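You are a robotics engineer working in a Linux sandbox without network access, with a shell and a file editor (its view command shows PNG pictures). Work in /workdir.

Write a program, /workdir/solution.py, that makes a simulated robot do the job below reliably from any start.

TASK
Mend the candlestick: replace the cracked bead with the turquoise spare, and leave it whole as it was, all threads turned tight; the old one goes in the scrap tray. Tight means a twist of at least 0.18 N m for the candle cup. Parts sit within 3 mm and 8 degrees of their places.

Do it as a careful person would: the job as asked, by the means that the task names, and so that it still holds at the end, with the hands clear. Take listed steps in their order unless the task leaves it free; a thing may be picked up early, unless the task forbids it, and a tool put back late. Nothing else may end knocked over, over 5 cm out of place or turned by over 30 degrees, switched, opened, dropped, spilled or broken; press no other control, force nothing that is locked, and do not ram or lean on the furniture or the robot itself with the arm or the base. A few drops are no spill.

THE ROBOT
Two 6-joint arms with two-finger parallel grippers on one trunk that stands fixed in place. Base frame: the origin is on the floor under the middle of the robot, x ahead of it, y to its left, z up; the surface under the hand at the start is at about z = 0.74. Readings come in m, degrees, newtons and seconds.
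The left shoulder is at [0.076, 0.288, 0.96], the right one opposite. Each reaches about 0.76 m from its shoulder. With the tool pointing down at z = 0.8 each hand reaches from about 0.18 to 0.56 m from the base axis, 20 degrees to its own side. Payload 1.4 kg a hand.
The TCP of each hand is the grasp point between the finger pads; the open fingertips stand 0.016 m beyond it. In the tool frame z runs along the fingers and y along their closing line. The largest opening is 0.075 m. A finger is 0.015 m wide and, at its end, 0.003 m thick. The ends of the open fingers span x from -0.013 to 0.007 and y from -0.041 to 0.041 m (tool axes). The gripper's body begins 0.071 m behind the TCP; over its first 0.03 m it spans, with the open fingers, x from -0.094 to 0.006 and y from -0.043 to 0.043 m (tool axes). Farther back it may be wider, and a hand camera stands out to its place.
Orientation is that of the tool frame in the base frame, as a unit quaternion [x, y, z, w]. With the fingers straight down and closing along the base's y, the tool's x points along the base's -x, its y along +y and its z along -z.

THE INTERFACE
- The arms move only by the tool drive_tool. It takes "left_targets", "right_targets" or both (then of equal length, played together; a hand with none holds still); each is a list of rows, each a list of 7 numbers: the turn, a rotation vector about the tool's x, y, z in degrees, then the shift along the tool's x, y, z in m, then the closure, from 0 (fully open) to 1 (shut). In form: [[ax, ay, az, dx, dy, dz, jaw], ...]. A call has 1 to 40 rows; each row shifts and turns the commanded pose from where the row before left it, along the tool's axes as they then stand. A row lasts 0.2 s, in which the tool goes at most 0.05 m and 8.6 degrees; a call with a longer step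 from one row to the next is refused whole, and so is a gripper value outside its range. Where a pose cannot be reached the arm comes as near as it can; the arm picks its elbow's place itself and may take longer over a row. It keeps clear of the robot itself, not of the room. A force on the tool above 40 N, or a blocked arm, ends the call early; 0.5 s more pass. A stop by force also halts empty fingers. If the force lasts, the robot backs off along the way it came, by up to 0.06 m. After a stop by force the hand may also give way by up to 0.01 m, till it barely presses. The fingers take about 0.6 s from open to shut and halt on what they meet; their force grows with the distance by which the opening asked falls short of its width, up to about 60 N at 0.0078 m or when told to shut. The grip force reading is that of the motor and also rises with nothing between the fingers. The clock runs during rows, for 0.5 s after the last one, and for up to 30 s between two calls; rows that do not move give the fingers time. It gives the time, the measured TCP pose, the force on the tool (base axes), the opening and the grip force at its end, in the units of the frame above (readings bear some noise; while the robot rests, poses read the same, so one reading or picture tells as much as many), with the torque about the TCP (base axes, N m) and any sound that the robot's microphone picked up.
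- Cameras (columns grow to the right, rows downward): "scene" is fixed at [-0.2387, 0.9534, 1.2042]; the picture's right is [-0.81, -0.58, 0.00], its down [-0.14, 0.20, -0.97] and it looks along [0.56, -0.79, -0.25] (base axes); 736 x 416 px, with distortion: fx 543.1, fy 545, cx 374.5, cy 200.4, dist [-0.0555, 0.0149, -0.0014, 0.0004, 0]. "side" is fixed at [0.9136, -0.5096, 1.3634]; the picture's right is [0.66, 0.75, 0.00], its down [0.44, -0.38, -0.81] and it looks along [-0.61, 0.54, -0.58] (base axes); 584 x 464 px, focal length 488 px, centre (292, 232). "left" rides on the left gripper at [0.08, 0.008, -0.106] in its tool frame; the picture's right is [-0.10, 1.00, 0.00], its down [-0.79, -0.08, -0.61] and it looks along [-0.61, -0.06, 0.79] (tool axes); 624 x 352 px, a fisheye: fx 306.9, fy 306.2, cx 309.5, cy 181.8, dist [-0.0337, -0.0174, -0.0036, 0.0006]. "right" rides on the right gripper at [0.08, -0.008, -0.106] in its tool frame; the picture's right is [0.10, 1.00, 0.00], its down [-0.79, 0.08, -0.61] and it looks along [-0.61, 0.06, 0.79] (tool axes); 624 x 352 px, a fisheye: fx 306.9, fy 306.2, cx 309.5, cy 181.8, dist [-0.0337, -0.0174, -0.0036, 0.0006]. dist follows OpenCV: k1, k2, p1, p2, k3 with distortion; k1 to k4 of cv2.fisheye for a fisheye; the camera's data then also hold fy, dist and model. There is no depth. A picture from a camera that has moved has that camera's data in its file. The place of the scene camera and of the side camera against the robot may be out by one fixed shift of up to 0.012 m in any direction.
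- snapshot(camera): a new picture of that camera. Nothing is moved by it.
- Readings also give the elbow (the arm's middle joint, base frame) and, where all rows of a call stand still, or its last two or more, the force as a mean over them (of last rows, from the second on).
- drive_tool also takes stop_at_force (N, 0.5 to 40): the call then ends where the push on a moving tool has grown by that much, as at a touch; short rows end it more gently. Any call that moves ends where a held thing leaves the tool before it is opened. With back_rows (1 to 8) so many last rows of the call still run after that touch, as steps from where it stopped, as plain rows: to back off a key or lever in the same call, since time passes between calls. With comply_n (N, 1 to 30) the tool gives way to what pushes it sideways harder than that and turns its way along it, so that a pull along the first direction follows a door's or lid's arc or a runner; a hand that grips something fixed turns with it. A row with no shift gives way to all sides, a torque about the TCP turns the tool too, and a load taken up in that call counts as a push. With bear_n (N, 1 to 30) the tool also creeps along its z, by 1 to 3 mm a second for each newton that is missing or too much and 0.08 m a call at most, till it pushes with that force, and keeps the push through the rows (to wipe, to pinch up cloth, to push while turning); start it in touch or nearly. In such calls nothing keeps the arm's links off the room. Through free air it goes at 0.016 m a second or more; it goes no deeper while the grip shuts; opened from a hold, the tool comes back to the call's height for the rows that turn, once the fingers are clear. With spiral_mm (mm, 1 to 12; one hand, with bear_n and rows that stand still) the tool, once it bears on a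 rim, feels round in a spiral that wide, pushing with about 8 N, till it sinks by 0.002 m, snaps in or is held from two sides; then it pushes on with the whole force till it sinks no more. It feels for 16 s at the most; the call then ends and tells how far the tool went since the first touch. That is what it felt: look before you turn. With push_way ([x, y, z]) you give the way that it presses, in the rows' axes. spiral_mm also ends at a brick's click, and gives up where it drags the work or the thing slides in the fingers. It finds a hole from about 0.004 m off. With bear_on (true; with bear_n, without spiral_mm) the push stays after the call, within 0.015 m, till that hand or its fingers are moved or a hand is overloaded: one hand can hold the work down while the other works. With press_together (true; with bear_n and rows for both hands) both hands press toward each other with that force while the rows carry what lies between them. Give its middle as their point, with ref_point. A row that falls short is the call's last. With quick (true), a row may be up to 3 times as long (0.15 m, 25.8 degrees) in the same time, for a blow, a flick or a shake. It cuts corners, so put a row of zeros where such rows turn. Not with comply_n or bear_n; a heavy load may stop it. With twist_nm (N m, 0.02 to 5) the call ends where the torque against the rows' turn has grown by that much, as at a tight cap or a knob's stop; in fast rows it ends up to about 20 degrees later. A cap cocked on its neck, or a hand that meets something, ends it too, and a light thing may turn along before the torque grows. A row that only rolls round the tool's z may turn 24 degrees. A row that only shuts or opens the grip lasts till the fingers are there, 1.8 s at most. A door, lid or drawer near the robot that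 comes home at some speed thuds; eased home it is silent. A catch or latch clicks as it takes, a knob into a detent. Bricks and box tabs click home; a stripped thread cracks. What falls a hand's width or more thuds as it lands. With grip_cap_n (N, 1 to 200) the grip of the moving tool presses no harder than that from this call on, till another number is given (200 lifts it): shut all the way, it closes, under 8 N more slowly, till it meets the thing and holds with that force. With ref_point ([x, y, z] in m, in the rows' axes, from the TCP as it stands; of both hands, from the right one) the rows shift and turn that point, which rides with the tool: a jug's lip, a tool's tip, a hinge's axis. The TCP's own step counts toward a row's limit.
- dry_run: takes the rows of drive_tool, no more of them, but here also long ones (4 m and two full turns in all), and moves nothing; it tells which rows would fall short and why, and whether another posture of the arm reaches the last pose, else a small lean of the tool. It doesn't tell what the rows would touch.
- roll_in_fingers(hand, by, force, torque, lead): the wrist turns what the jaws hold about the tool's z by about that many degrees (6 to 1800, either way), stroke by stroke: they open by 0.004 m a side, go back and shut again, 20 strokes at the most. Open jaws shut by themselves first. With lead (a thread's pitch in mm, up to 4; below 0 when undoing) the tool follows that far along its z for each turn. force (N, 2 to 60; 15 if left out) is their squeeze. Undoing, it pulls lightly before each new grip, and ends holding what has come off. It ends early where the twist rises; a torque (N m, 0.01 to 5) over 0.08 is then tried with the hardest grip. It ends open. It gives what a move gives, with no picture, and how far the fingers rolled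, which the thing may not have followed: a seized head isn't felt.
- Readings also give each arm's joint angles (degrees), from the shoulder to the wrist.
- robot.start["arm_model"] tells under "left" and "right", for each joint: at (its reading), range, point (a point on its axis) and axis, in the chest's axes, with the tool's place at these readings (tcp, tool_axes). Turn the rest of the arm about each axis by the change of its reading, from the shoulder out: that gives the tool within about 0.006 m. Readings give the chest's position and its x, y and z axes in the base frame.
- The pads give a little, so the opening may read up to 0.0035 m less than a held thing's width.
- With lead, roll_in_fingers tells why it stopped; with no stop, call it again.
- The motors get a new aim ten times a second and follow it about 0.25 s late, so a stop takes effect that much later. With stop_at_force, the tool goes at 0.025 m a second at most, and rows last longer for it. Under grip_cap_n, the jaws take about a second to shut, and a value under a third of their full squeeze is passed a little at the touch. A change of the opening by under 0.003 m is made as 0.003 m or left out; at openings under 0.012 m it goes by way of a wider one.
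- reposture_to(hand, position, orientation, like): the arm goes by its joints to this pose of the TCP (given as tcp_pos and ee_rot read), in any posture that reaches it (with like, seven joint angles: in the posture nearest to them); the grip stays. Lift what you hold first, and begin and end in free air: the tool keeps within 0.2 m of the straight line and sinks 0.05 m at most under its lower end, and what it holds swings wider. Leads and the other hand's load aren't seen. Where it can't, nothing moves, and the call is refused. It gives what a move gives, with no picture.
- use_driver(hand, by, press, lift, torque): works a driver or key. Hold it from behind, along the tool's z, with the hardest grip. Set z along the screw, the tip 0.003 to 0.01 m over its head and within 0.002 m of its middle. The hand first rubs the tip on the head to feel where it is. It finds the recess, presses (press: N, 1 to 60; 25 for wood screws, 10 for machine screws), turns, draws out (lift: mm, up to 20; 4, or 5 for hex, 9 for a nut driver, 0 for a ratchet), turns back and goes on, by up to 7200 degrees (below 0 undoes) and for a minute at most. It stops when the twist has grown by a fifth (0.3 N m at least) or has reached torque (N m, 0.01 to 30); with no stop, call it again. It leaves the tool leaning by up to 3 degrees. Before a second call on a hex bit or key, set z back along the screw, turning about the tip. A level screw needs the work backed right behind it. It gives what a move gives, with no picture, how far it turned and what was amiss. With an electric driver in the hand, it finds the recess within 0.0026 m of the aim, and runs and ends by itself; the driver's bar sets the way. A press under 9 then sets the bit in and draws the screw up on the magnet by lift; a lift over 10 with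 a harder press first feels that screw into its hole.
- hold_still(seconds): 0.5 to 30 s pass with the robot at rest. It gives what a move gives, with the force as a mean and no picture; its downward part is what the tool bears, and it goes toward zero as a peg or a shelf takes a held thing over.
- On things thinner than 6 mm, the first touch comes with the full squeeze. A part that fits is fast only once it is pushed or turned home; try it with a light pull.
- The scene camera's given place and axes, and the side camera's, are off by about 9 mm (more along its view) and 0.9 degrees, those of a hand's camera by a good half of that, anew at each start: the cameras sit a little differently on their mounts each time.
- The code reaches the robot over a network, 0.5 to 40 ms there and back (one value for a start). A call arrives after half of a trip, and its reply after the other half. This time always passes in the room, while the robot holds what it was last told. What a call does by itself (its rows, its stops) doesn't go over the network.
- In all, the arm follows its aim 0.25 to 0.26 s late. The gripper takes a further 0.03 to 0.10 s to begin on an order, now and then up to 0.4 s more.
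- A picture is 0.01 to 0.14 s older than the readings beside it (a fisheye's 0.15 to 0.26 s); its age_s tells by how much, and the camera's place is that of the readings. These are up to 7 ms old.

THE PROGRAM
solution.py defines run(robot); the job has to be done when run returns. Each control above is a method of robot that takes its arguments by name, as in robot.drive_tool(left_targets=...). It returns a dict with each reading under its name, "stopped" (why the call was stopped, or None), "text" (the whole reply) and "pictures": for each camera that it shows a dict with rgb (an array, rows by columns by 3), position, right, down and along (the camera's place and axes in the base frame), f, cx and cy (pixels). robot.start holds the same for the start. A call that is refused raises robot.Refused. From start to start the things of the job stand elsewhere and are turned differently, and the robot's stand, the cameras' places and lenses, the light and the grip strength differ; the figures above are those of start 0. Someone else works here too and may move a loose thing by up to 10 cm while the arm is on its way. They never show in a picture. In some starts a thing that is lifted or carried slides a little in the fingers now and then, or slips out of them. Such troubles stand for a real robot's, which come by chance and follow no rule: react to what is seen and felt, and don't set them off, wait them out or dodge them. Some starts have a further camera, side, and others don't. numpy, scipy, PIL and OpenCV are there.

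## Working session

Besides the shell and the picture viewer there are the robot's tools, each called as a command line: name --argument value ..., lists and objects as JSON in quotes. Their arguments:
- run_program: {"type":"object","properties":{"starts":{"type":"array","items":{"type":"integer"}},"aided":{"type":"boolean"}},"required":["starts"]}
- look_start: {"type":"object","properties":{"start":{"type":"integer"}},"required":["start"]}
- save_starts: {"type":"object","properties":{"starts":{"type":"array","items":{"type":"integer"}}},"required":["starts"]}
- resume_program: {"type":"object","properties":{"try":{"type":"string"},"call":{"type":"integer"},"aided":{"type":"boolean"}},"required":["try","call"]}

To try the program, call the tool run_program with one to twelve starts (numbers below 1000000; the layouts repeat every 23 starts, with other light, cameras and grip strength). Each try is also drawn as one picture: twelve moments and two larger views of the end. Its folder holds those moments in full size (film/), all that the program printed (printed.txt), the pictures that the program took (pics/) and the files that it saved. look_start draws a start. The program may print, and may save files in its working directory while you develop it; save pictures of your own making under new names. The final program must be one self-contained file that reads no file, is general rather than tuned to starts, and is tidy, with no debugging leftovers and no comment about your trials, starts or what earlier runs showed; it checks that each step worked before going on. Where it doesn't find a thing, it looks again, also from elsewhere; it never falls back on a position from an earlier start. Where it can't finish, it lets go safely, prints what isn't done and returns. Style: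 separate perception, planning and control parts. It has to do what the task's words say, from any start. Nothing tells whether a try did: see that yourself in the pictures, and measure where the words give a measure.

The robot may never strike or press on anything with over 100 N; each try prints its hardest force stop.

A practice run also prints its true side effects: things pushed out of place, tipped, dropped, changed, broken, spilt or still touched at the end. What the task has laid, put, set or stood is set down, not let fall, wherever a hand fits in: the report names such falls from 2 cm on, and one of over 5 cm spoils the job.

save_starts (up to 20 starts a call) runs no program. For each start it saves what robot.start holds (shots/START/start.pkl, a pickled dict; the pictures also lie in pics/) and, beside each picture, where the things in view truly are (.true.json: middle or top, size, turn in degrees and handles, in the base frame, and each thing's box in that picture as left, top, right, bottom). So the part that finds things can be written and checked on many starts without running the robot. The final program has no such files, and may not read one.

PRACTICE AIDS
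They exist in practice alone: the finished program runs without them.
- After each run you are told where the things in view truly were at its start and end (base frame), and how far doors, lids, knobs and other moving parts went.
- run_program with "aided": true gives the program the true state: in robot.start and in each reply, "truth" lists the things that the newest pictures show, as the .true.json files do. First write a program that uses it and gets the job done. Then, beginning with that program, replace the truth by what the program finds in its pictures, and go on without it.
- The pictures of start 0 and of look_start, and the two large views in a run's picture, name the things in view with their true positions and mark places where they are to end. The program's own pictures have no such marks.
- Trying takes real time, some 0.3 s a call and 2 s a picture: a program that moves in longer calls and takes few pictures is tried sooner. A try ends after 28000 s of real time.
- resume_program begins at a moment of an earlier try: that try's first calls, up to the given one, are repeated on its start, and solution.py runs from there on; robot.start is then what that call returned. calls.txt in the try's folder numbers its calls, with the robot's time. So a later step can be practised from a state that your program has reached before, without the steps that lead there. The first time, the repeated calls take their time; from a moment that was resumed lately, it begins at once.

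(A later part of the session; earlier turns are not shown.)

```bash
cd /workdir && cat src/d_arm.py; sed -n 1,300p src/e_job.py
```

```text
# ======================================================================================
# Control: one arm
# ======================================================================================

class Stopped(Trouble):
    """The robot ended a move early."""


class Arm:
    """Moves one arm in calibrated coordinates and makes up for the friction in its joints."""

    STIFFNESS = np.array([80.0, 80, 80, 10, 10, 10])    # of the joints, in N m per radian

    def __init__(self, robot, side):
        self.robot, self.side = robot, side
        chest = frame(np.round(robot.start["chest position"], 3), np.array(robot.start["chest axes"]).T)
        self.nominal = Chain(robot.start["arm_model"][side], chest)
        self.chain = self.nominal.with_errors(Chain.USUAL)
        self.calibrated = False
        self.jaw = 0.0
        self.slack = np.zeros(6)
        self.band = DEG * np.array([0.27, 0.9, 0.55, 0.42, 0.38, 0.37])    # how far a joint trails its command
        self.sag = DEG * np.array([0, 0.18, 0.15, 0, 0, 0])                 # the middle of that dead band
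        self.read(robot.start)
        self.command = self.q
        self.aim = None                     # the robot's commanded pose, where it is known
        self.lens = Picture(robot.start["pictures"][side])
        self.set_mount(inverse(self.nominal.forward(self.q)[0]) @ self.lens.pose)

    def set_mount(self, mount):
        """Take this as the camera's pose in the tool frame."""
        self.mount = mount
        hide_hand(self.lens, mount, MAX_OPENING)

    @property
    def margin(self):
        """The distance that the hand keeps from things."""
        return 0.018 if self.calibrated else 0.045

    def read(self, reply):
        value = lambda name: reply[f"{self.side}_{name}"]
        pose = frame(value("tcp_pos"), Rotation.from_quat(value("ee_rot")).as_matrix())
        coarse = np.radians(value("joint angles"))[JOINTS]
        model, jacobian = self.nominal.forward(coarse)
        weights = 1 / np.array([0.1 * MM] * 3 + [0.05 * DEG] * 3)
        error = weights * np.r_[pose[:3, 3] - model[:3, 3], rot_log(pose[:3, :3] @ model[:3, :3].T)]
        jacobian = jacobian * weights[:, None]
        self.q = coarse + np.linalg.solve(jacobian.T @ jacobian + np.eye(6) / (0.04 * DEG) ** 2, jacobian.T @ error)
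        self.opening, self.squeeze = value("grip_width"), value("gripper_force")
        self.force, self.torque = np.array(value("contact_force")), np.array(value("wrist_torque"))

    @property
    def pose(self):
        return self.chain.forward(self.q, self.slack)[0]

    @property
    def position(self):
        return self.pose[:3, 3]

    def synchronise(self):
        """Set the robot's commanded pose to where the arm stands."""
        self.command = np.clip(self.q - self.sag, self.nominal.limits[0] + DEG, self.nominal.limits[1] - DEG)
        self.aim = pose = self.nominal.forward(self.command)[0]
        like = np.zeros(7)
        like[JOINTS] = np.degrees(self.command)
        self.read(self.robot.reposture_to(hand=self.side, position=pose[:3, 3].tolist(), like=like.tolist(),
                                          orientation=Rotation.from_matrix(pose[:3, :3]).as_quat().tolist()))

    def send(self, commands, **options):
        """Play commanded joint angles, one set a row."""
        if self.aim is None:
            self.synchronise()
        commands = np.clip(commands, self.nominal.limits[0] + 0.3 * DEG, self.nominal.limits[1] - 0.3 * DEG)
        rows = []
        for q in commands:
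            pose = self.nominal.forward(q)[0]
            while True:
                step = inverse(self.aim) @ pose
                turn, shift = rot_log(step[:3, :3]) / DEG, step[:3, 3]
                pieces = int(max(np.linalg.norm(turn) / 8.4, np.linalg.norm(shift) / 0.048)) + 1
                turn, shift = np.round(turn / pieces, 2), np.round(shift / pieces, 4)   # as the robot rounds
                rows.append([*turn, *shift, self.jaw])
                self.aim = self.aim @ frame(shift, rot(turn * DEG))
                if pieces == 1:
                    break
        self.command = commands[-1]
        for first in range(0, len(rows), 40):
            reply = self.robot.drive_tool(**{f"{self.side}_targets": np.array(rows[first:first + 40]).tolist()}, **options)
            self.read(reply)
            if reply["stopped"] or "out of reach" in reply["text"]:
                self.aim = None
                raise Stopped(reply["stopped"] or "a pose is out of reach")

    def pushing(self, q, push):
        """The command at which the joints, held at q, push the tool down with this force."""
        return q - self.sag - push * self.nominal.forward(q)[1][2] / self.STIFFNESS

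    def follow(self, path, learn=True):
        """Run through joint angles, leading each joint by its dead band in the way it moves."""
        path = np.array(path)
        start = self.q
        steps = np.diff(np.vstack([start, path]), axis=0)
        lead = np.zeros_like(path)
        for k, step in enumerate(steps):
            lead[k] = np.clip((lead[k - 1] if k else 0) + step / (0.1 * DEG), -1, 1)
        commands = list(path + lead * self.band - self.sag)
        commands += [commands[-1]] * 2 + [path[-1] + 0.3 * lead[-1] * self.band - self.sag]
        self.send(commands)
        for step in list(steps[:-1]) + [steps[-1] + self.q - path[-1]]:
            self.slack = np.clip(self.slack + step / Chain.USUAL[30:], -1, 1)
        if learn:
            miss = np.clip(self.q - path[-1], -0.5 * DEG, 0.5 * DEG) * (np.abs(path[-1] - start) > 0.3 * DEG)
            self.sag = self.sag + 0.2 * miss
            self.band = np.clip(self.band - 0.2 * miss * lead[-1], 0.1 * DEG, 1.6 * DEG)

    def line(self, goal, stride=0.025, swing=6 * DEG):
        """Joint angles along the straight way from the present pose to the goal."""
        start = self.pose
        shift, turn = goal[:3, 3] - start[:3, 3], rot_log(goal[:3, :3] @ start[:3, :3].T)
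        count = int(max(np.linalg.norm(shift) / stride, np.linalg.norm(turn) / swing)) + 1
        return self.trace([frame(start[:3, 3] + s * shift, rot(s * turn) @ start[:3, :3])
                           for s in np.arange(1, count + 1) / count])

    def trace(self, poses):
        path, q, slack = [], self.q, self.slack
        for pose in poses:
            reached = self.chain.solve(pose, q, slack)
            if reached is None:
                raise Trouble(f"the {self.side} arm can't reach {np.round(pose[:3, 3], 3)}")
            slack = np.clip(slack + (reached - q) / Chain.USUAL[30:], -1, 1)
            q = reached
            path.append(q)
        return path

    def move(self, goal, stride=0.025, learn=True):
        self.follow(self.line(goal, stride), learn)

    def swing(self, point, angle, rise=0.0):
        """Turn the hand about the upright line through the point."""
        start, count = self.pose, int(abs(angle) / (7 * DEG)) + 1
        self.follow(self.trace([raised(turn_about(point, UP * angle * s) @ start, rise * s)
                                for s in np.arange(1, count + 1) / count]), learn=False)

    def nudge(self, shift):
        """Shift the tool sideways by a hair with the wrist alone, whose joints stick least."""
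        q = self.q.copy()
        q[3:5] += np.linalg.solve(self.chain.forward(self.q, self.slack)[1][:2, 3:5], shift[:2])
        self.follow([q], learn=False)

    def shoulder_way(self):
        """How far the tool goes sideways and up, for each metre up, when the shoulder alone moves it."""
        way = self.chain.forward(self.q, self.slack)[1][:3, 1]
        return way / way[2]

    def sink(self, depth):
        """Lower the tool with the shoulder alone: that keeps it on a known arc."""
        turn = np.eye(6)[1] * -depth / self.chain.forward(self.q, self.slack)[1][2, 1]
        count = int(abs(depth) / (2 * MM)) + 1
        self.follow(self.q + np.outer(np.arange(1, count + 1) / count, turn), learn=False)

    def bring_to(self, height):
        """Bring the tool to a height close by with the shoulder, asking for more as long as that sticks."""
        way, extra = np.sign(height - self.position[2]), 0.0
        for _ in range(3):
            if way * (height - self.position[2]) > 1 * MM:
                self.sink(self.position[2] - height - extra)
                extra += height - self.position[2]

    def rise(self, height, stride=0.012):
        """Raise the tool straight up or, at the end of the arm's reach, with the shoulder alone."""
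        try:
            path = self.line(raised(self.pose, height), stride)
        except Trouble:
            return self.sink(-height)
        self.follow(path, learn=False)

    def settle(self, goal, sideways=0.8 * MM, upward=1.3 * MM, tries=6):
        """Creep up to the goal."""
        for _ in range(tries):
            error = goal[:3, 3] - self.position
            lean = np.linalg.norm(rot_log(goal[:3, :3] @ self.pose[:3, :3].T))
            if np.linalg.norm(error) > 4 * MM or lean > 1.5 * DEG:
                self.move(goal, 0.012)
            elif abs(error[2]) > upward:
                self.sink(-error[2])
            elif np.linalg.norm(error[:2]) > sideways:
                self.nudge(error)
            else:
                return

    def stay(self, rows, **options):
        if self.aim is None:
            self.synchronise()
        self.send([self.command] * rows, **options)

    def relax(self):
        """Stop pushing."""
        self.send([self.q - self.sag] * 2)

    def set_opening(self, opening):
        self.jaw = 1 - min(opening, MAX_OPENING) / MAX_OPENING
        self.stay(3)

    def grip(self, force):
        self.jaw = 1.0
        self.stay(4, grip_cap_n=force)

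    def snapshot(self):
        """A picture from this hand's camera, placed by the calibrated model."""
        picture = Picture(self.robot.snapshot(camera=self.side)["pictures"][self.side])
        picture.pose = self.pose @ self.mount
        hide_hand(picture, self.mount, self.opening)
        return picture


# ======================================================================================
# Control: the job
# ======================================================================================

CARRY_GRIP, TURN_GRIP, HARDEST_GRIP = 45, 20, 200      # newtons
PITCH = 1 * MM
TIGHT = 0.25            # N m: more than asked, since the twist is only reckoned, yet safe for the thread
BARELY_TIGHT = 0.2      # N m: enough where the foot or the fingers keep slipping sooner
PRESS = 12.0            # N: keeps the foot from spinning while the cup is forced

# Wished views of the candlestick for calibration: swing, tilt (degrees), distance back, height.
CALIBRATION_VIEWS = [(0, 15, 0.12, 0.26), (0, 12, 0.04, 0.24), (50, 12, 0.03, 0.22), (-50, 12, 0.03, 0.22),
                     (-20, 15, 0.15, 0.14), (25, 10, 0.15, 0.11), (0, 12, 0.02, 0.21)]


class Moved(Trouble):
    """A thing isn't where the present plan has it."""


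class TwistGauge:
    """Smooths the wrist's readings into the twist on the cup. The first ones, of the free cup, give the friction."""

    def __init__(self):
        self.readings, self.twists = [], [0.0]

    def add(self, reading):
        self.readings.append(reading)
        friction = np.clip(np.median(self.readings[:25]), 0.02, 0.14) if len(self.readings) > 8 else 0.08
        self.twists.append(np.sum(self.readings[-3:]) / 3 - friction)

    @property
    def peak(self):
        return max(self.twists)


class Job:
    def __init__(self, robot):
        self.robot = robot
        self.arms = [Arm(robot, side) for side in ("left", "right")]    # the first works on the candlestick
        self.arm = self.arms[0]             # the one that is in use
        self.scene = Scene()
        self.part = self.held = None        # what that arm holds, and its pose in the tool frame
        self.held_score = 0.0               # the score of the fit that gave this pose
        self.seated_gap = None              # how the gap under the tight cup reads in the pictures
        self.scrapped = self.tight = False

    def mend(self):
        """Do the next due step till none is left. After a mishap, find out how things stand and go on."""
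        self.survey()
        setbacks, doubtful = Counter(), None
        while not self.tight:
            part, site = self.next_move()
            try:
                if doubtful is not None:
                    self.recover(doubtful)
                    doubtful = None
                elif part in self.scene.stack and site == "rod":
                    self.tighten()
                else:
                    self.transfer(part, site)
            except Trouble as trouble:
                setbacks[str(trouble)] += 0.4 if isinstance(trouble, Moved) else 1
                if max(setbacks.values()) > 3.9 or sum(setbacks.values()) > 20:
                    raise
                print(f"Setback: {trouble}.")
                if doubtful is None and not isinstance(trouble, Moved):
                    doubtful = part
        self.inspect()

    def next_move(self):
        """The part to handle next, and where it is to go: onto the "table", into the "tray" or onto the "rod"."""
        stack = self.scene.stack
        if self.scrapped:
            return MENDED[min(len(stack), len(MENDED) - 1)], "rod"
        part = self.part or (stack[-1] if CRACKED in stack else CRACKED)
        return part, "tray" if part is CRACKED else "table"

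    # ---- Getting about ----

    def travel(self, goal):
        arm = self.arm
        arm.follow(plan_route(arm, self.scene, goal, hand_balls(arm.opening, self.part, self.held)))

    def view(self, target, swing=0, tilt=12, back=0.06, height=0.2):
        """Go where the camera sees the target and take a picture; None if there is no such place."""
        pose = plan_view(self.arm, self.scene, target, swing * DEG, tilt * DEG, back, height)
        if pose is None:
            return None
        self.travel(pose)
        return self.arm.snapshot()

    def rest(self):
        arm = self.arm
        yaw = np.sign(arm.chain.base[1]) * 20 * DEG
        self.travel(frame([*(arm.chain.base + heading(yaw) * 0.24)[:2], 1.02], attitude(yaw, 8 * DEG)))

    def use(self, arm):
        if arm is not self.arm:
            self.rest()
            self.arm = arm
        if not arm.calibrated:
            self.calibrate_arm()

    def sweep(self):
        """Pictures of the table all round the arm in use."""
        base = self.arm.chain.base * [1, 1, 0] + UP * self.scene.table_z
        for radius, tilt, back in ((0.38, 3, 0.1), (0.52, 15, 0.14)):
            for inward in (15, 45, -15):
                picture = self.view(base + heading(-np.sign(base[1]) * inward * DEG) * radius, 0, tilt, back, 0.24)
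                if picture is not None:
                    yield picture

    def fixed_pictures(self):
        return [Picture(self.robot.snapshot(camera=name)["pictures"][name])
                for name in self.robot.start["pictures"] if name not in ("left", "right")]

    # ---- Finding things ----

    def survey(self):
        """Find the candlestick, choose and calibrate the arm for it, and find all else that the job needs."""
        scene = self.scene
        pictures = [arm.snapshot() for arm in self.arms] + self.fixed_pictures()
        fits = [find_candlestick(picture, scene.stack, TABLE_Z, 4 * DEG if picture.fisheye else 1.5 * DEG)
                for picture in pictures]
        places = [apply(fit.pose, fit.pivot) for fit in fits if fit is not None]
        if places:
            scene.foot = np.r_[np.median(places, axis=0)[:2], TABLE_Z]
        else:
            self.search_candlestick()
        self.arms.sort(key=lambda arm: flat_distance(arm.chain.base, scene.foot))
        self.arm = self.arms[1]
        self.use(self.arms[0])
        self.map_table()
        if scene.tray is None:
            self.search_tray()
        if SPARE not in scene.loose:
            self.search(SPARE, None)

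    def search_candlestick(self):
        first = self.arm
        for self.arm in self.arms if self.part is None and not first.calibrated else [first]:
            for picture in self.sweep():
                if self.part is not None:
                    hide_parts(picture, [self.part], self.arm.pose @ self.held)
                fit = find_candlestick(picture, with_rod(self.scene.stack), self.scene.table_z,
                                       (1 if self.arm.calibrated else 4) * DEG)
                if fit is not None:
                    self.scene.foot = np.r_[apply(fit.pose, fit.pivot)[:2], self.scene.table_z]
                    return
            self.rest()
        raise Trouble("the candlestick can't be found")

    def measure_mount(self):
        """Find how the camera sits on the hand from the look of the fingers."""
        arm, results = self.arm, []
        for swing in (0, 40, -40):
            self.view(self.scene.foot + UP * 0.065, swing, 15, 0.12, 0.26)
            shots = []
            for opening in (0.025, 0.05, MAX_OPENING):
                arm.set_opening(opening)
                arm.stay(1)
                shots.append((arm.snapshot(), arm.opening))
            results.append(fit_mount(shots, arm.mount))
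            if results[-1][1] > 0.5:
                break
        arm.set_mount(max(results, key=lambda result: result[1])[0])

    def calibrate_arm(self):
        """Learn the errors of the arm in use from views of the candlestick."""
        arm, scene = self.arm, self.scene
        shared_foot = scene.foot if any(other.calibrated for other in self.arms) else None
        self.measure_mount()
        for _ in range(4):
            arm.chain, sightings, misfits = arm.nominal.with_errors(Chain.USUAL), [], [np.inf]
            for wish in CALIBRATION_VIEWS:
                picture = self.view(scene.foot + UP * 0.065, *wish)
                doubt = (1.5 if sightings else 4) * DEG
                fit = picture and find_candlestick(picture, with_rod(scene.stack), scene.table_z, doubt)
                if fit is None:
                    continue
                if len(sightings) > 1 and flat_distance(apply(fit.pose, fit.pivot), scene.foot) > 0.03:
                    arm.chain, sightings = arm.nominal.with_errors(Chain.USUAL), []     # it has been moved
                sightings.append((arm.q, arm.slack, fit._replace(pose=inverse(picture.pose) @ fit.pose)))
                arm.chain, scene.foot, misfits = calibrate(arm.chain, arm.mount, sightings, scene.foot)
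                arm.calibrated = len(sightings) > 3
            if len(sightings) >= 5 and max(misfits) < 3:
                break
            arm.calibrated = False
            if not sightings:
                self.search_candlestick()
        else:
            raise Trouble(f"the {arm.side} arm couldn't be calibrated")
        if shared_foot is not None:         # bring this arm into the other's frame
            shift = (shared_foot - scene.foot) * (1 if flat_distance(shared_foot, scene.foot) < 0.06 else UP)
            arm.chain, scene.foot = arm.chain.shifted(shift), scene.foot + shift

    def map_table(self):
        """Note where the table is bare, and where the tray and the spare are if they show."""
        arm, scene = self.arm, self.scene
        base = np.r_[arm.chain.base[:2], scene.table_z]
        pictures = [self.view(base + heading(arm.chain.bearing(scene.foot) + turn * DEG) * 0.38, 0, 2, 0.11, 0.23)
                    for turn in (-5, 25, -35, -60) * np.sign(-base[1:2])]
        pictures = [picture for picture in pictures if picture is not None]
        for picture in pictures:
            scene.note_bare(picture)
            self.note_tray(picture)
        for place in agreed_places([self.sightings(picture, SPARE) for picture in pictures], 0.015)[:1]:
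            scene.loose[SPARE] = place

    def note_tray(self, picture, least=0.5):
        pose, score = find_tray(picture, self.scene.table_z)
        if score > least:
            self.scene.tray = pose
        return score > least

    def sightings(self, picture, part):
        """Fits of what may be this loose part, leaving out the things known to be something else."""
        scene = self.scene
        hide_parts(picture, with_rod(scene.stack), frame(scene.foot))
        others = [(place, 0.02) for other, place in scene.loose.items() if other is not part]
        if part is SPARE and self.scrapped:
            self.note_tray(picture)
            others.append((scene.tray[:3, 3], 0.06))
        return [fit for fit in find_loose(picture, part, scene.table_z, 0.0 if picture.fisheye else 1.5 * DEG)
                if all(flat_distance(fit.pose[:3, 3], place) > radius for place, radius in others)]

    def search(self, part, near):
        """Look for a loose part, first round the place where it was, then all over the table."""
        self.arm.set_opening(MAX_OPENING)
        for arm in sorted(self.arms, key=lambda arm: arm is not self.arm):
            self.use(arm)
            close = [] if near is None else (self.view(near, swing, 8, 0.07, 0.21) for swing in (0, 35, -35))
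            seen = []
            for picture in itertools.chain(close, self.sweep()):
                seen.append([] if picture is None else self.sightings(picture, part))
                places = agreed_places(seen, 0.015)
                if places:
                    self.scene.loose[part] = places[0]
                    return
        raise Trouble(f"the {part.name} can't be found")

    def search_tray(self):
        if any(self.note_tray(picture, 0.4) for picture in self.fixed_pictures()):
            return
        for arm in sorted(self.arms, key=lambda arm: arm is not self.arm)[:1 if self.part else 2]:
            self.use(arm)
            if any(self.note_tray(picture) for picture in self.sweep()):
                return
        raise Trouble("the scrap tray can't be found")

    def see_candlestick(self, picture, stack=None):
        """The place of the foot as seen from close by. Raises Moved if it stands elsewhere."""
        scene = self.scene
        parts = with_rod(stack or scene.stack)
        fit = fit_parts(picture, parts, frame(scene.foot), 8, 0.5 * DEG, 2 * MM)
        if fit.score < 0.5:
            fit = find_candlestick(picture, parts, scene.table_z, 0.7 * DEG)
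        if fit is None:
            self.withdraw()
            self.search_candlestick()
            raise Moved("the candlestick wasn't in its place")
        foot = apply(fit.pose, UP * ROD_TOP) - UP * ROD_TOP
        shift = flat_distance(foot, scene.foot)
        scene.foot = np.r_[foot[:2], scene.table_z]
        if shift > 0.012:
            raise Moved("the candlestick has been moved")
        return foot

    def see_held(self, picture):
        """Measure anew how the part sits in the fingers, and hide it in the picture."""
        arm, part = self.arm, self.part
        if arm.opening < part.height * 0.6:
            raise Trouble(f"the {part.name} has slipped out of the fingers")
        guess = arm.pose @ self.held
        fit = fit_held(picture, part, guess, arm.pose)
        rolled = angle_between(fit.pose[:3, 2], guess[:3, 2]) > 5 * DEG
        middle = apply(fit.pose, fit.pivot)
        as_before = not rolled and np.linalg.norm(middle - apply(guess, fit.pivot)) < 2 * MM
        if fit.score < (0.12 if as_before else 0.3):
            raise Trouble(f"the {part.name} doesn't show in the fingers")
        self.held_score = fit.score if rolled else max(fit.score, self.held_score)
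        if fit.score < 0.85 * self.held_score:      # a poorer fit tells the part's direction, but not its distance
            middle = on_upright(picture, middle, apply(guess, fit.pivot))
        self.held = inverse(arm.pose) @ frame(middle, (fit.pose if rolled else guess)[:3, :3]) @ frame(-fit.pivot)
        hide_parts(picture, [part], fit.pose)
        return picture

    def see_gap(self, picture, part, lifted=0.0):
        """How far the part stands over its seat at the top of the stack; infinite if it doesn't show there."""
        guess = frame(self.scene.foot + UP * (part.seat + (3 * MM if part is CUP else 0) + lifted))
        fit = fit_parts(picture, [part], guess, 10, 0.7 * DEG, 4 * MM, 2 * MM)
        if fit.score > 0.3:
            hide_parts(picture, [part], fit.pose)
        foot = self.see_candlestick(picture, [other for other in self.scene.stack if other is not part])
        middle = on_upright(picture, apply(fit.pose, fit.pivot), foot)
        return middle[2] - fit.pivot[2] - foot[2] - part.seat if fit.score > 0.3 else np.inf

    # ---- Moving parts ----
```

```bash
cd /workdir && sed -n 301,700p src/e_job.py; cat dev/hook.py
```

```text
    def plan(self, part, site):
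        """Plan the part's next move; if there seems to be none, take a better look at the table."""
        try:
            return plan_transfer(self.arms, self.scene, part, site)
        except Trouble:
            self.arm.set_opening(MAX_OPENING)
            for picture in self.sweep():
                self.scene.note_bare(picture)
                self.note_tray(picture)
            return plan_transfer(self.arms, self.scene, part, site)

    def transfer(self, part, site):
        """Make one move of the part toward the site."""
        scene, stops = self.scene, None
        if site == "tray" and scene.tray is None:
            self.search_tray()
        if self.part is None:
            if part not in scene.stack and part not in scene.loose:
                self.search(part, None)
            self.use(self.plan(part, site).arm)
            plan = self.plan(part, site)        # calibration may have changed the arm's reach
            self.use(plan.arm)
            if part in scene.stack:
                self.take_off(part, plan)
            else:
                self.pick_up(part, plan)
            site = plan.leaving.site
            stops = [plan.leaving.place] if site == "table" else None
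        elif site == "rod" and self.arm is not self.arms[0]:
            site = "table"
        leaving = (plan_leaving(self.arm, scene, part, self.held, site, stops)
                   or plan_leaving(self.arm, scene, part, self.held, "table"))
        if leaving is None:
            raise Trouble(f"there is no place for the {part.name}")
        if leaving.site == "rod":
            self.put_on(leaving.yaw)
        else:
            self.set_down(*leaving)

    def take(self, part, pose, tool):
        """Shut the fingers on the part that stands at this pose."""
        arm = self.arm
        arm.settle(tool)
        arm.grip(CARRY_GRIP)
        if abs(arm.opening - 2 * part.radius + 2.2 * MM) > 3 * MM:
            raise Trouble(f"the fingers missed the {part.name}")
        self.part, self.held, self.held_score = part, inverse(arm.pose) @ pose, 0.0
        self.held[1, 3] = -self.held[1, 2] * part.waist

    def let_go(self):
        self.arm.relax()
        self.arm.set_opening(self.arm.opening + 0.014)
        self.part = self.held = None

    def pick_up(self, part, plan):
        arm, scene = self.arm, self.scene
        place = scene.loose[part]
        self.travel(raised(tool_pose(plan.held, place, plan.yaw), HOVER["table"]))
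        arm.set_opening(2 * part.radius + 0.012)
        for height in (0.02, 0.0):
            fit = fit_loose(arm.snapshot(), part, frame(place), 2.5 * MM)
            if fit.score < 0.38:
                self.withdraw()
                self.search(part, scene.loose.pop(part))
                raise Moved(f"the {part.name} wasn't in its place")
            scene.loose[part] = apply(fit.pose, fit.pivot) - fit.pivot
            if flat_distance(scene.loose[part], place) > 0.012:
                raise Moved(f"the {part.name} is a little way off")
            place = scene.loose[part]
            tool = tool_pose(plan.held, place, plan.yaw)
            arm.move(raised(tool, height), 0.012)
        self.take(part, frame(place), tool)
        del scene.loose[part]
        arm.move(raised(arm.pose, HOVER["table"]), 0.012)
        self.see_held(arm.snapshot())

    def set_down(self, site, place, yaw, lean):
        arm, scene, part = self.arm, self.scene, self.part
        self.travel(raised(tool_pose(self.held, place, yaw, lean), HOVER[site]))
        picture = self.see_held(arm.snapshot())
        if site == "tray":
            expected = scene.tray[:3, 3]
            if not self.note_tray(picture, 0.35):
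                scene.tray = None
                raise Moved("the tray wasn't in its place")
            if flat_distance(scene.tray[:3, 3], expected) > 0.008:
                raise Moved("the tray is a little way off")
        else:
            under = flat_distance(CELLS, place) < part.radius + 0.008
            if np.nansum(clutter(picture, scene.table_z)[under]) > 0.3 * under.sum():
                scene.bare[flat_distance(CELLS, place) < 0.04] = 0
                raise Moved("something lies where the part was to go")
        tool = tool_pose(self.held, place, yaw, lean)
        arm.move(raised(tool, 8 * MM), 0.012)
        for depth in (3, 7, 11, 15):         # go down till the table holds the hand back
            arm.move(raised(tool, -depth * MM), 4 * MM, learn=False)
            if arm.position[2] > tool[2, 3] - (depth - 2) * MM:
                break
        place = apply(arm.pose @ self.held, UP * part.waist) - UP * part.waist
        self.let_go()
        scene.loose[part] = place
        arm.move(raised(arm.pose, HOVER[site] + 5 * MM), 0.012)
        fit = fit_loose(arm.snapshot(), part, frame(place))
        if fit.score < 0.35:
            raise Trouble(f"the {part.name} doesn't show where it was set down")
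        scene.loose[part] = apply(fit.pose, fit.pivot) - fit.pivot
        self.scrapped |= part is CRACKED and scene.in_tray(scene.loose[part])

    def reach_for(self, part, held, yaw):
        """Bring the open fingers round the topmost part on the rod; gives the part's place."""
        arm, scene = self.arm, self.scene
        clear = max(ROD_TOP - part.seat, part.height) + (0.018 if part is CUP else 0.012)
        self.travel(raised(tool_pose(held, scene.foot + UP * part.seat, yaw), clear))
        arm.set_opening(2 * part.radius + 0.016)
        for _ in range(2):
            place = self.see_candlestick(arm.snapshot()) + UP * part.seat
            arm.move(tool_pose(held, place, yaw), 0.012)
        return place

    def take_off(self, part, plan):
        """Lift the topmost part off the rod."""
        arm, scene = self.arm, self.scene
        place = self.reach_for(part, plan.held, plan.yaw)
        if part is CUP:
            self.unscrew(plan.held)
        else:
            self.take(part, frame(place), tool_pose(plan.held, place, plan.yaw))
        scene.stack.pop()
        underside = (arm.pose @ self.held)[2, 3]
        arm.rise(scene.foot[2] + ROD_TOP + HOVER["rod"] - underside, 6 * MM)
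        self.see_candlestick(self.see_held(arm.snapshot()))

    def miss(self, gap):
        """The shift that would bring the held part's hole to this height over the rod's tip."""
        foot = self.see_candlestick(self.see_held(self.arm.snapshot()))
        return foot + UP * (ROD_TOP + gap) - (self.arm.pose @ self.held)[:3, 3]

    def thread(self, yaw, aside):
        """Aim the held part's hole at the rod's tip, or this far aside, and dip it; tells whether it went on."""
        arm, gap, dip = self.arm, 3.5 * MM, 5.5 * MM
        shift = self.miss(gap + 3 * MM)
        arm.move(tool_pose(self.held, (arm.pose @ self.held)[:3, 3] + shift, yaw), 8 * MM)
        for _ in range(10):
            shift = self.miss(gap)
            drift = arm.shoulder_way()[:2] * (gap + 1 * MM - shift[2])
            if abs(shift[2]) > 2 * MM:
                arm.sink(-shift[2])
            elif np.linalg.norm(shift[:2] + aside[:2] + drift) > 0.7 * MM:
                arm.nudge(shift[:2] + aside[:2] + drift)
            else:
                break
        shift[2] -= gap
        for _ in range(2):
            arm.sink(dip - shift[2])
            shift = self.miss(0.0)
            if shift[2] > 1.8 * MM and np.linalg.norm(shift[:2]) < 2.5 * MM:
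                return True
        arm.sink(-0.012)
        return False

    def put_on(self, yaw):
        """Thread the held part onto the rod and lower it to its seat."""
        arm, scene, part = self.arm, self.scene, self.part
        self.travel(tool_pose(self.held, scene.foot + UP * (ROD_TOP + HOVER["rod"]), yaw))
        if not any(self.thread(yaw, heading(yaw) * aside * MM) for aside in (0, 0, 1.8, -1.8, 0)):
            raise Trouble(f"the {part.name} won't go onto the rod")
        if part is CUP:
            self.start_thread()
        else:
            start = (arm.pose @ self.held)[2, 3] - scene.foot[2]
            for height in np.linspace(start, part.seat - 1 * MM, int((start - part.seat) / 0.014) + 2)[1:]:
                arm.move(frame(scene.foot + UP * height - (arm.pose @ self.held)[:3, 3]) @ arm.pose, 5 * MM, learn=False)
                if (arm.pose @ self.held)[2, 3] - scene.foot[2] > height + 7 * MM:
                    raise Trouble(f"the {part.name} doesn't slide down the rod")
        self.let_go()
        scene.stack.append(part)
        self.withdraw()
        if abs(self.see_gap(arm.snapshot(), part)) > (9 if part is CUP else 3.5) * MM:
            raise Trouble(f"the {part.name} isn't on its seat")

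    # ---- The cup's thread ----

    def line_up(self, held, yaw):
        """Swing the open hand round the cup to this heading, ready to grip; gives the gap under the cup."""
        arm, scene = self.arm, self.scene
        arm.swing(scene.foot, yaw - tool_heading(arm.pose))
        gap = self.see_gap(arm.snapshot(), CUP)
        if not -2.5 * MM < gap < 9 * MM:
            raise Trouble("the candle cup doesn't show on the rod")
        if self.seated_gap is None:
            self.seated_gap = np.clip(gap, -1 * MM, 1 * MM)
        arm.settle(tool_pose(held, scene.foot + UP * (CUP.seat + gap), yaw), 1.2 * MM, 1.8 * MM, 3)
        return gap - self.seated_gap

    def bear_down(self, press):
        """Grip the cup hard and press on it; gives the function that then turns it through angles counted from here."""
        arm = self.arm
        arm.grip(HARDEST_GRIP)
        start = arm.pose
        arm.send(np.linspace(arm.command, arm.pushing(arm.q, press), 4)[1:])

        def turn_to(*angles):
            path = arm.trace([turn_about(self.scene.foot, UP * angle) @ start for angle in angles])
            arm.send([arm.pushing(q, press) for q in path + path[-1:]])
        return turn_to

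    def force_down(self, span, press, gauge):
        """One pressed stroke in small steps, till the cup is tight; tells whether the foot or the fingers slipped."""
        turn_to, turn, strained = self.bear_down(press), 0.0, 0
        while turn < span and gauge.peak < TIGHT and strained < 20:
            turn += (2 if gauge.peak > 0.06 else 5) * DEG
            turn_to(-turn)
            gauge.add(self.arm.torque[2])
            strained += gauge.twists[-1] > 0.12
        self.arm.relax()
        return strained >= 20

    def lift_cup(self, gap):
        """Pull gently on the gripped cup, which stood this far over its seat; tells whether it came off."""
        arm, scene = self.arm, self.scene
        arm.grip(CARRY_GRIP)
        height = arm.position[2]
        arm.bring_to(height + 6 * MM)
        lifted = self.see_gap(arm.snapshot(), CUP, 3 * MM + arm.position[2] - height)
        if lifted - self.seated_gap < gap + 2 * MM:
            arm.bring_to(height)
            return False
        pose = frame(scene.foot + UP * (CUP.seat + min(lifted, gap + arm.position[2] - height + 2 * MM)))
        self.part, self.held, self.held_score = CUP, inverse(arm.pose) @ pose, 0.8
        return True

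    def unscrew(self, held):
        """Turn the cup till it is free of its thread; ends holding it."""
        arm, scene = self.arm, self.scene
        low, high = stroke_ends(arm, scene, held, scene.foot + UP * CUP.seat)
        lead = PITCH * (high - low) / (2 * np.pi)
        gaps, still_to_turn = [], 1.7 * MM      # counted from where the cup is nearly off
        for _ in range(int(12 * MM / lead)):
            gaps.append(self.line_up(held, low))
            turn = high - tool_heading(arm.pose)
            if gaps[-1] < 4 * MM:
                self.bear_down(PRESS)(*np.linspace(0, turn, 28)[1:])
                arm.relax()
            else:
                arm.grip(TURN_GRIP)
                arm.swing(scene.foot, turn, lead)
            still_to_turn -= lead * (gaps[-1] > 4.8 * MM)
            if still_to_turn < 0:
                if self.lift_cup(max(gaps[-3:])):
                    return
                still_to_turn = 0.6 * MM
            arm.set_opening(0.045)
        raise Trouble("the candle cup doesn't come off")

    def start_thread(self):
        """Give the cup, held on the rod's tip, its first turn."""
        arm, scene = self.arm, self.scene
        low, _ = stroke_ends(arm, scene, self.held, scene.foot + UP * (CUP.seat + 6 * MM))
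        arm.swing(scene.foot, min(low - tool_heading(arm.pose), 0.0), -0.5 * MM)

    def tighten(self):
        """Screw the cup down, and force it once it is near its seat."""
        self.use(self.arms[0])
        arm, scene = self.arm, self.scene
        _, held, yaw = next(grips(self.arms, scene, CUP, scene.foot + UP * CUP.seat, "rod"), [None] * 3)
        if held is None:
            raise Trouble("the hand can't reach the candle cup")
        self.reach_for(CUP, held, yaw)
        low, high = stroke_ends(arm, scene, held, scene.foot + UP * CUP.seat)
        lead = PITCH * (high - low) / (2 * np.pi)
        gauge, slips = TwistGauge(), 0
        for stroke in range(int(12 * 2 * np.pi / (high - low))):
            gap = self.line_up(held, high)
            if gauge.readings or min(gap, 7.5 * MM - stroke * lead) < lead + 0.7 * MM:
                slips += self.force_down(high - low, PRESS + 3 * min(slips, 2), gauge)
            else:
                arm.grip(TURN_GRIP)
                arm.swing(scene.foot, low - high, -lead - 0.7 * MM)
            arm.set_opening(0.045)
            if gauge.peak >= (TIGHT if slips < 3 else BARELY_TIGHT):
                break
        else:
            raise Trouble("the candle cup doesn't get tight")
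        self.withdraw()
        if self.see_gap(arm.snapshot(), CUP) - self.seated_gap > 2.5 * MM:
            self.transfer(CUP, "table")
            raise Trouble("the candle cup jammed above its seat")
        self.tight = True

    # ---- Mishaps and the end ----

    def withdraw(self):
        """Raise the hand straight up, clear of the candlestick if it is there, else of the table's things."""
        arm, scene = self.arm, self.scene
        top = max(ROD_TOP, scene.stack[-1].seat + scene.stack[-1].height + (6 * MM if CUP in scene.stack else 0))
        lowest = arm.position[2] - FINGER_REACH - (0 if self.part is None else 0.01)
        near = flat_distance(arm.position, scene.foot) < 0.04
        height = scene.table_z + (top + 0.012 if near else HOVER["table"]) - lowest
        if height > 2 * MM:
            arm.rise(height)

    def get_clear(self):
        """Take the hand away from what it was doing, with the part if that is still in the fingers."""
        arm = self.arm
        arm.stay(4)
        if self.part is not None and arm.opening < self.part.height * 0.6:
            self.part = self.held = None
        if self.part is None:
            arm.set_opening(arm.opening + 0.012)
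        self.withdraw()

    def recover(self, part):
        """After a mishap with this part: set it down if it is still held, else find out where it is."""
        scene, last = self.scene, self.scene.loose.get(part, self.arm.position)
        self.get_clear()
        if self.part is not None:
            self.transfer(self.part, "table")
            return
        below = [other for other in scene.stack if other is not part]
        if flat_distance(last, scene.foot) < 0.05 or part in scene.stack:
            self.use(self.arms[0])
            self.arm.set_opening(MAX_OPENING)
            picture = self.view(scene.foot + UP * 0.1, 0, 12, 0.04, 0.24)
            if picture is not None and self.see_gap(picture, part) < (9 if part is CUP else 4.5) * MM:
                scene.stack = below + [part]
                return
        scene.stack = below
        scene.loose.pop(part, None)
        self.search(part, np.r_[last[:2], scene.table_z])
        self.scrapped |= part is CRACKED and scene.in_tray(scene.loose[part])

    def inspect(self):
        """Take a last look at the whole candlestick, and leave the hands clear of it."""
        picture = self.view(self.scene.foot + UP * 0.08, 0, 15, 0.1, 0.25)
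        whole = picture is None or find_candlestick(picture, MENDED, self.scene.table_z, 1 * DEG) is not None
        self.rest()
        if not whole:
            raise Trouble("the candlestick doesn't look whole")

    def give_up(self):
        """Put down what is held, take the hand away, and tell what is left to do."""
        for step in (self.get_clear, lambda: self.part and self.transfer(self.part, "table"), self.rest):
            try:
                step()
            except (Trouble, self.robot.Refused) as trouble:
                print(f"While letting go: {trouble}.")
        left = ["put the cracked bead into the scrap tray"] * (not self.scrapped)
        left += [f"fit the {part.name}" for part in MENDED if part not in self.scene.stack]
        left += ["tighten the candle cup"] * (not self.tight)
        print("Not done: " + ("; ".join(left) or "the final check") + ".")


def run(robot):
    job = Job(robot)
    try:
        job.mend()
        print("The candlestick is mended and the cracked bead is in the scrap tray.")
    except (Trouble, robot.Refused) as trouble:
        print(f"Giving up: {trouble}.")
        job.give_up()


# ---------------- dev only ----------------
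import pickle, time, traceback, functools
np.set_printoptions(precision=1, suppress=True, linewidth=200)
RESUME = None
TR = []; LOG = []; N = [0]; TAG = []; NOTES = []
def note(*a):
    NOTES.append(f"[{N[0]}] " + "  " * len(TAG) + " ".join(str(x) for x in a))
class Proxy:
    def __init__(s, r): s.r = r; s.start = r.start; s.Refused = r.Refused
    def __getattr__(s, n):
        f = getattr(s.r, n)
        def g(*a, **k):
            N[0] += 1
            o = f(*a, **k)
            if o.get('stopped') or 'out of reach' in o['text']: note('!!', o.get('stopped'), o['text'][:400].replace('\n', ' / '))
            for kk in o:
                if 'sound' in kk and o[kk]: note('SOUND', kk, o[kk])
            if 'sound' in o['text'].lower() or 'heard' in o['text'].lower(): note('TEXT', [l for l in o['text'].split('\n') if 'sound' in l.lower() or 'heard' in l.lower()])
            if o.get('truth'):
                s.truth = o['truth']
                if TAG and TAG[-1] in ('force_down', 'unscrew') and n == 'drive_tool':
                    T = {t['name']: t for t in o['truth']}; sd = JOB[0].arm.side
                    g = lambda k: [v for kk, v in T.get(k, {}).items() if kk == 'yaw']
                    TR.append((N[0], TAG[-1], g('candle cup'), g('candlestick foot'), o[sd + '_wrist_torque'], o[sd + '_contact_force'], o[sd + '_grip_width'], o[sd + '_joint angles'][-1])); s.ex = o['truth']
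            return o
        return g
def wrap(cls, name, show=None, ret=None):
    f = getattr(cls, name) if cls else globals()[name]
    @functools.wraps(f)
    def g(*a, **k):
        if show: note(name, show(*a, **k))
        TAG.append(name)
        try: r = f(*a, **k)
        except Exception as e:
            TAG.pop(); note(name, 'RAISED', type(e).__name__, e) if not getattr(e, 'told', 0) else 0; e.told = 1; raise
        TAG.pop()
        if ret: note(name, '->', ret(r, *a, **k))
        return r
    setattr(cls, name, g) if cls else globals().__setitem__(name, g)
mm = lambda v: np.round(np.asarray(v) * 1e3, 1)
_snap = Arm.snapshot
def snap(s):
    p = _snap(s)
    LOG.append(dict(n=N[0], side=s.side, tag='/'.join(TAG[-3:]), pose=p.pose, tool=s.pose, mount=s.mount, opening=s.opening, q=s.q, slack=s.slack, foot=JOB[0].scene.foot, part=getattr(JOB[0].part, 'name', None), held=JOB[0].held, stack=[x.name for x in JOB[0].scene.stack]))
    return p
Arm.snapshot = snap
PARTS = {p.name: p for p in STEM + [CRACKED, SPARE, RONDELLE, PAN, CUP]}
class Pk(pickle.Pickler):
    def persistent_id(s, o):
        if isinstance(o, Part): return o.name
        if isinstance(o, Proxy): return 'robot'
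def dump(job, name):
    def d(o):
        if isinstance(o, (Job, Arm, Scene, Chain, Picture)):
            return ('obj', type(o).__name__, {k: d(v) for k, v in o.__dict__.items() if k not in ('robot', 'survey', 'arm', 'colours', 'linear', 'maps')})
        if isinstance(o, Part): return ('part', o.name)
        if isinstance(o, list): return [d(x) for x in o]
        if isinstance(o, dict): return ('dict', [(d(k), d(v)) for k, v in o.items()])
        return o
    pickle.dump((d(job), job.arms.index(job.arm), N[0]), open(name, 'wb'))
def undump(robot, name):
    def u(o):
        if isinstance(o, list): return [u(x) for x in o]
        if isinstance(o, tuple) and o[0] == 'part': return PARTS[o[1]]
        if isinstance(o, tuple) and o[0] == 'dict': return {u(k): u(v) for k, v in o[1]}
        if isinstance(o, tuple) and o[0] == 'obj':
            x = object.__new__(globals()[o[1]]); x.__dict__.update({k: u(v) for k, v in o[2].items()})
            if o[1] in ('Job', 'Arm'): x.robot = robot
            return x
        return o
    j, k, N[0] = pickle.load(open(name, 'rb')); j = u(j); j.arm = j.arms[k]; return j
def stepper(name):
    f = getattr(Job, name)
    def g(s, *a):
        if not TAG: dump(s, f'ck{N[0]}.pkl')
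        note('=====', name, *[getattr(x, 'name', x) for x in a], 'cpu', round(time.process_time()))
        TAG.append(name)
        try: return f(s, *a)
        finally: TAG.pop()
    setattr(Job, name, g)
for n in ('transfer', 'tighten', 'recover'): stepper(n)
JOB = [None]
wrap(None, 'fit_mount', ret=lambda r, *a: (round(r[1], 2), mm(r[0][:3, 3] - a[1][:3, 3])))
wrap(None, 'calibrate', ret=lambda r, *a: (mm(r[1]), round(a[2][-1][2].score, 2), r[2]))
wrap(None, 'plan_transfer', ret=lambda r, *a: (r.arm.side, 'tilt', round(angle_between(r.held[:3, 2], -UP) / DEG), 'yaw', round(r.yaw / DEG), r.leaving.site, mm(r.leaving.place)))
wrap(None, 'stroke_ends', ret=lambda r, a, s, h, p: (np.array(r) - a.chain.bearing(p)) / DEG)
wrap(Job, 'calibrate_arm', lambda s: s.arm.side, lambda r, s: np.degrees(s.arm.chain.errors[:9]))
wrap(Job, 'map_table', ret=lambda r, s: ('tray', s.scene.tray is not None and mm(s.scene.tray[:3, 3]), {p.name: mm(v) for p, v in s.scene.loose.items()}))
wrap(Job, 'search', lambda s, p, n: p.name, lambda r, s, p, n: mm(s.scene.loose[p]))
for n in ('search_tray', 'search_candlestick', 'take_off', 'pick_up', 'unscrew', 'start_thread', 'put_on', 'inspect', 'give_up'): wrap(Job, n, lambda *a: '')
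wrap(Arm, 'bring_to', lambda s, h: mm(h - s.position[2]), lambda r, s, h: (mm(h - s.position[2]), mm(s.position), s.force))
wrap(Job, 'set_down', lambda s, site, p, y, l: (mm(p), round((y - s.arm.chain.bearing(p)) / DEG), round(l / DEG), site), lambda r, s, site, p, y, l: [mm(v - p) for v in s.scene.loose.values()][-1])
wrap(Job, 'take', ret=lambda r, s, p, pose, tool: (mm(s.arm.opening), mm(s.arm.position - tool[:3, 3])))
wrap(Job, 'let_go', lambda s: (mm((s.arm.pose @ s.held)[:3, 3] - s.scene.foot), s.arm.force) if s.part else '')
wrap(Job, 'miss', ret=lambda r, s, g: (mm(r), mm(s.held[:3, 3]), np.degrees((s.arm.pose @ s.held)[:2, 2])))
wrap(Job, 'see_gap', ret=lambda r, s, *a: (mm(r), mm(s.scene.foot[:2])))
def _fd(r, s, span, press, g):
    k = getattr(g, 'k', 0); g.k = len(g.readings)
    return (r, press, 'fric', round(np.median(g.readings[:25]), 3), 'peak', round(g.peak, 3), ' '.join(f'{x*100:.0f}' for x in g.readings[k:]))
wrap(Job, 'force_down', ret=_fd)
wrap(Job, 'thread', ret=lambda r, *a: r)
wrap(None, 'fit_held', ret=lambda r, p, part, g, t: (round(r.score, 2), mm(t[:3, :3].T @ (apply(r.pose, r.pivot) - apply(g, r.pivot))), round(angle_between(r.pose[:3, 2], g[:3, 2]) / DEG)))
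for n in ('see_held', 'see_candlestick', 'view', 'line_up', 'measure_mount', 'travel'): wrap(Job, n)
def run(robot):
    robot = Proxy(robot)
    if RESUME:
        job = undump(robot, RESUME); job.survey = lambda: None; job.tight = False
    else: job = Job(robot)
    JOB[0] = job
    try:
        job.mend(); print('DONE')
    except (Trouble, robot.Refused) as t:
        print('NOT FINISHED', t); note(traceback.format_exc()[-1500:])
        try: job.give_up()
        except Exception: note(traceback.format_exc()[-1500:])
    except Exception:
        print(traceback.format_exc()[-700:]); note(traceback.format_exc())
    if TR: open('tr.txt', 'w').write('\n'.join(map(str, TR)) + '\n' + str(robot.ex))
    print('calls', N[0], 'pics', len(LOG), 'cpu', round(time.process_time()))
    open('notes.txt', 'w').write('\n'.join(NOTES).replace('array', '').replace('np.float64', '') + '\n'); pickle.dump(LOG, open('log.pkl', 'wb'))
```

```bash
cd /workdir && ls runs/031_start177 | head -40; cat runs/031_start177/printed.txt | cut -c1-200; grep -n "=====" runs/031_start177/notes.txt | head -40
```

```text
calls.txt
ck208.pkl
ck226.pkl
ck244.pkl
ck264.pkl
ck309.pkl
ck338.pkl
ck376.pkl
ck405.pkl
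ck440.pkl
ck451.pkl
ck49.pkl
ck508.pkl
ck518.pkl
ck580.pkl
ck590.pkl
ck652.pkl
ck655.pkl
ck658.pkl
ck661.pkl
ck664.pkl
ck667.pkl
ck670.pkl
ck673.pkl
ck676.pkl
ck679.pkl
ck682.pkl
ck685.pkl
ck688.pkl
ck691.pkl
ck694.pkl
ck697.pkl
ck700.pkl
film
film.png
log.pkl
notes.txt
pics
printed.txt
solution.py
Setback: the candle cup doesn't show in the fingers.
Setback: the left arm can't reach [0.4 0.  0.9].
Setback: the left arm can't reach [0.4 0.  0.9].
Setback: the left arm can't reach [0.4 0.  0.9].
Setback: stopped in row 18 (left hand): the force on the tool passed its limit at 50 N (the readings are from after the stop); the commanded pose is now the measured one.
Setback: stopped in row 5 (left hand): the force on the tool passed its limit at 47 N (the readings are from after the stop); the commanded pose is now the measured one.
Setback: stopped in row 5 (left hand): the force on the tool passed its limit at 51 N (the readings are from after the stop); the commanded pose is now the measured one.
Setback: stopped in row 5 (left hand): the force on the tool passed its limit at 51 N (the readings are from after the stop); the commanded pose is now the measured one.
Setback: stopped in row 5 (left hand): the force on the tool passed its limit at 49 N (the readings are from after the stop); the commanded pose is now the measured one.
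Setback: stopped in row 5 (left hand): the force on the tool passed its limit at 48 N (the readings are from after the stop); the commanded pose is now the measured one.
Setback: stopped in row 5 (left hand): the force on the tool passed its limit at 48 N (the readings are from after the stop); the commanded pose is now the measured one.
Setback: stopped in row 5 (left hand): the force on the tool passed its limit at 52 N (the readings are from after the stop); the commanded pose is now the measured one.
Setback: stopped in row 6 (left hand): the force on the tool passed its limit at 54 N (the readings are from after the stop); the commanded pose is now the measured one.
Setback: stopped in row 6 (left hand): the force on the tool passed its limit at 48 N (the readings are from after the stop); the commanded pose is now the measured one.
Setback: stopped in row 7 (left hand): the force on the tool passed its limit at 45 N (the readings are from after the stop); the commanded pose is now the measured one.
Setback: stopped in row 7 (left hand): the force on the tool passed its limit at 44 N (the readings are from after the stop); the commanded pose is now the measured one.
Setback: stopped in row 9 (left hand): the force on the tool passed its limit at 46 N (the readings are from after the stop); the commanded pose is now the measured one.
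Setback: stopped in row 9 (left hand): the force on the tool passed its limit at 43 N (the readings are from after the stop); the commanded pose is now the measured one.
Setback: stopped in row 9 (left hand): the arm was blocked (hand on something outside); the commanded pose is now the measured one.
Setback: stopped in row 9 (left hand): the arm was blocked (hand on something outside); the commanded pose is now the measured one.
NOT FINISHED stopped in row 9 (left hand): the arm was blocked (hand on something outside); the commanded pose is now the measured one
While letting go: stopped in row 9 (left hand): the arm was blocked (hand on something outside); the commanded pose is now the measured one.
Not done: fit the candle cup; tighten the candle cup.
calls 708 pics 213 cpu 58
14:[49] ===== transfer candle cup table cpu 7
45:[208] ===== transfer drip pan table cpu 12
55:[226] ===== transfer rondelle table cpu 13
65:[244] ===== transfer cracked bead tray cpu 14
75:[264] ===== transfer turquoise spare rod cpu 15
95:[309] ===== transfer turquoise spare rod cpu 20
113:[338] ===== transfer rondelle rod cpu 22
139:[376] ===== transfer drip pan rod cpu 24
163:[405] ===== transfer candle cup rod cpu 26
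197:[440] ===== recover candle cup cpu 32
198:[442]   ===== transfer candle cup table cpu 32
203:[451] ===== transfer candle cup rod cpu 32
262:[508] ===== recover candle cup cpu 41
263:[510]   ===== transfer candle cup table cpu 41
268:[518] ===== transfer candle cup rod cpu 41
331:[580] ===== recover candle cup cpu 50
332:[582]   ===== transfer candle cup table cpu 50
337:[590] ===== transfer candle cup rod cpu 50
401:[652] ===== recover candle cup cpu 57
402:[654]   ===== transfer candle cup table cpu 57
406:[655] ===== recover candle cup cpu 57
407:[657]   ===== transfer candle cup table cpu 58
411:[658] ===== recover candle cup cpu 58
412:[660]   ===== transfer candle cup table cpu 58
416:[661] ===== recover candle cup cpu 58
417:[663]   ===== transfer candle cup table cpu 58
421:[664] ===== recover candle cup cpu 58
422:[666]   ===== transfer candle cup table cpu 58
426:[667] ===== recover candle cup cpu 58
427:[669]   ===== transfer candle cup table cpu 58
431:[670] ===== recover candle cup cpu 58
432:[672]   ===== transfer candle cup table cpu 58
436:[673] ===== recover candle cup cpu 58
437:[675]   ===== transfer candle cup table cpu 58
441:[676] ===== recover candle cup cpu 58
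442:[678]   ===== transfer candle cup table cpu 58
446:[679] ===== recover candle cup cpu 58
447:[681]   ===== transfer candle cup table cpu 58
451:[682] ===== recover candle cup cpu 58
452:[684]   ===== transfer candle cup table cpu 58
```

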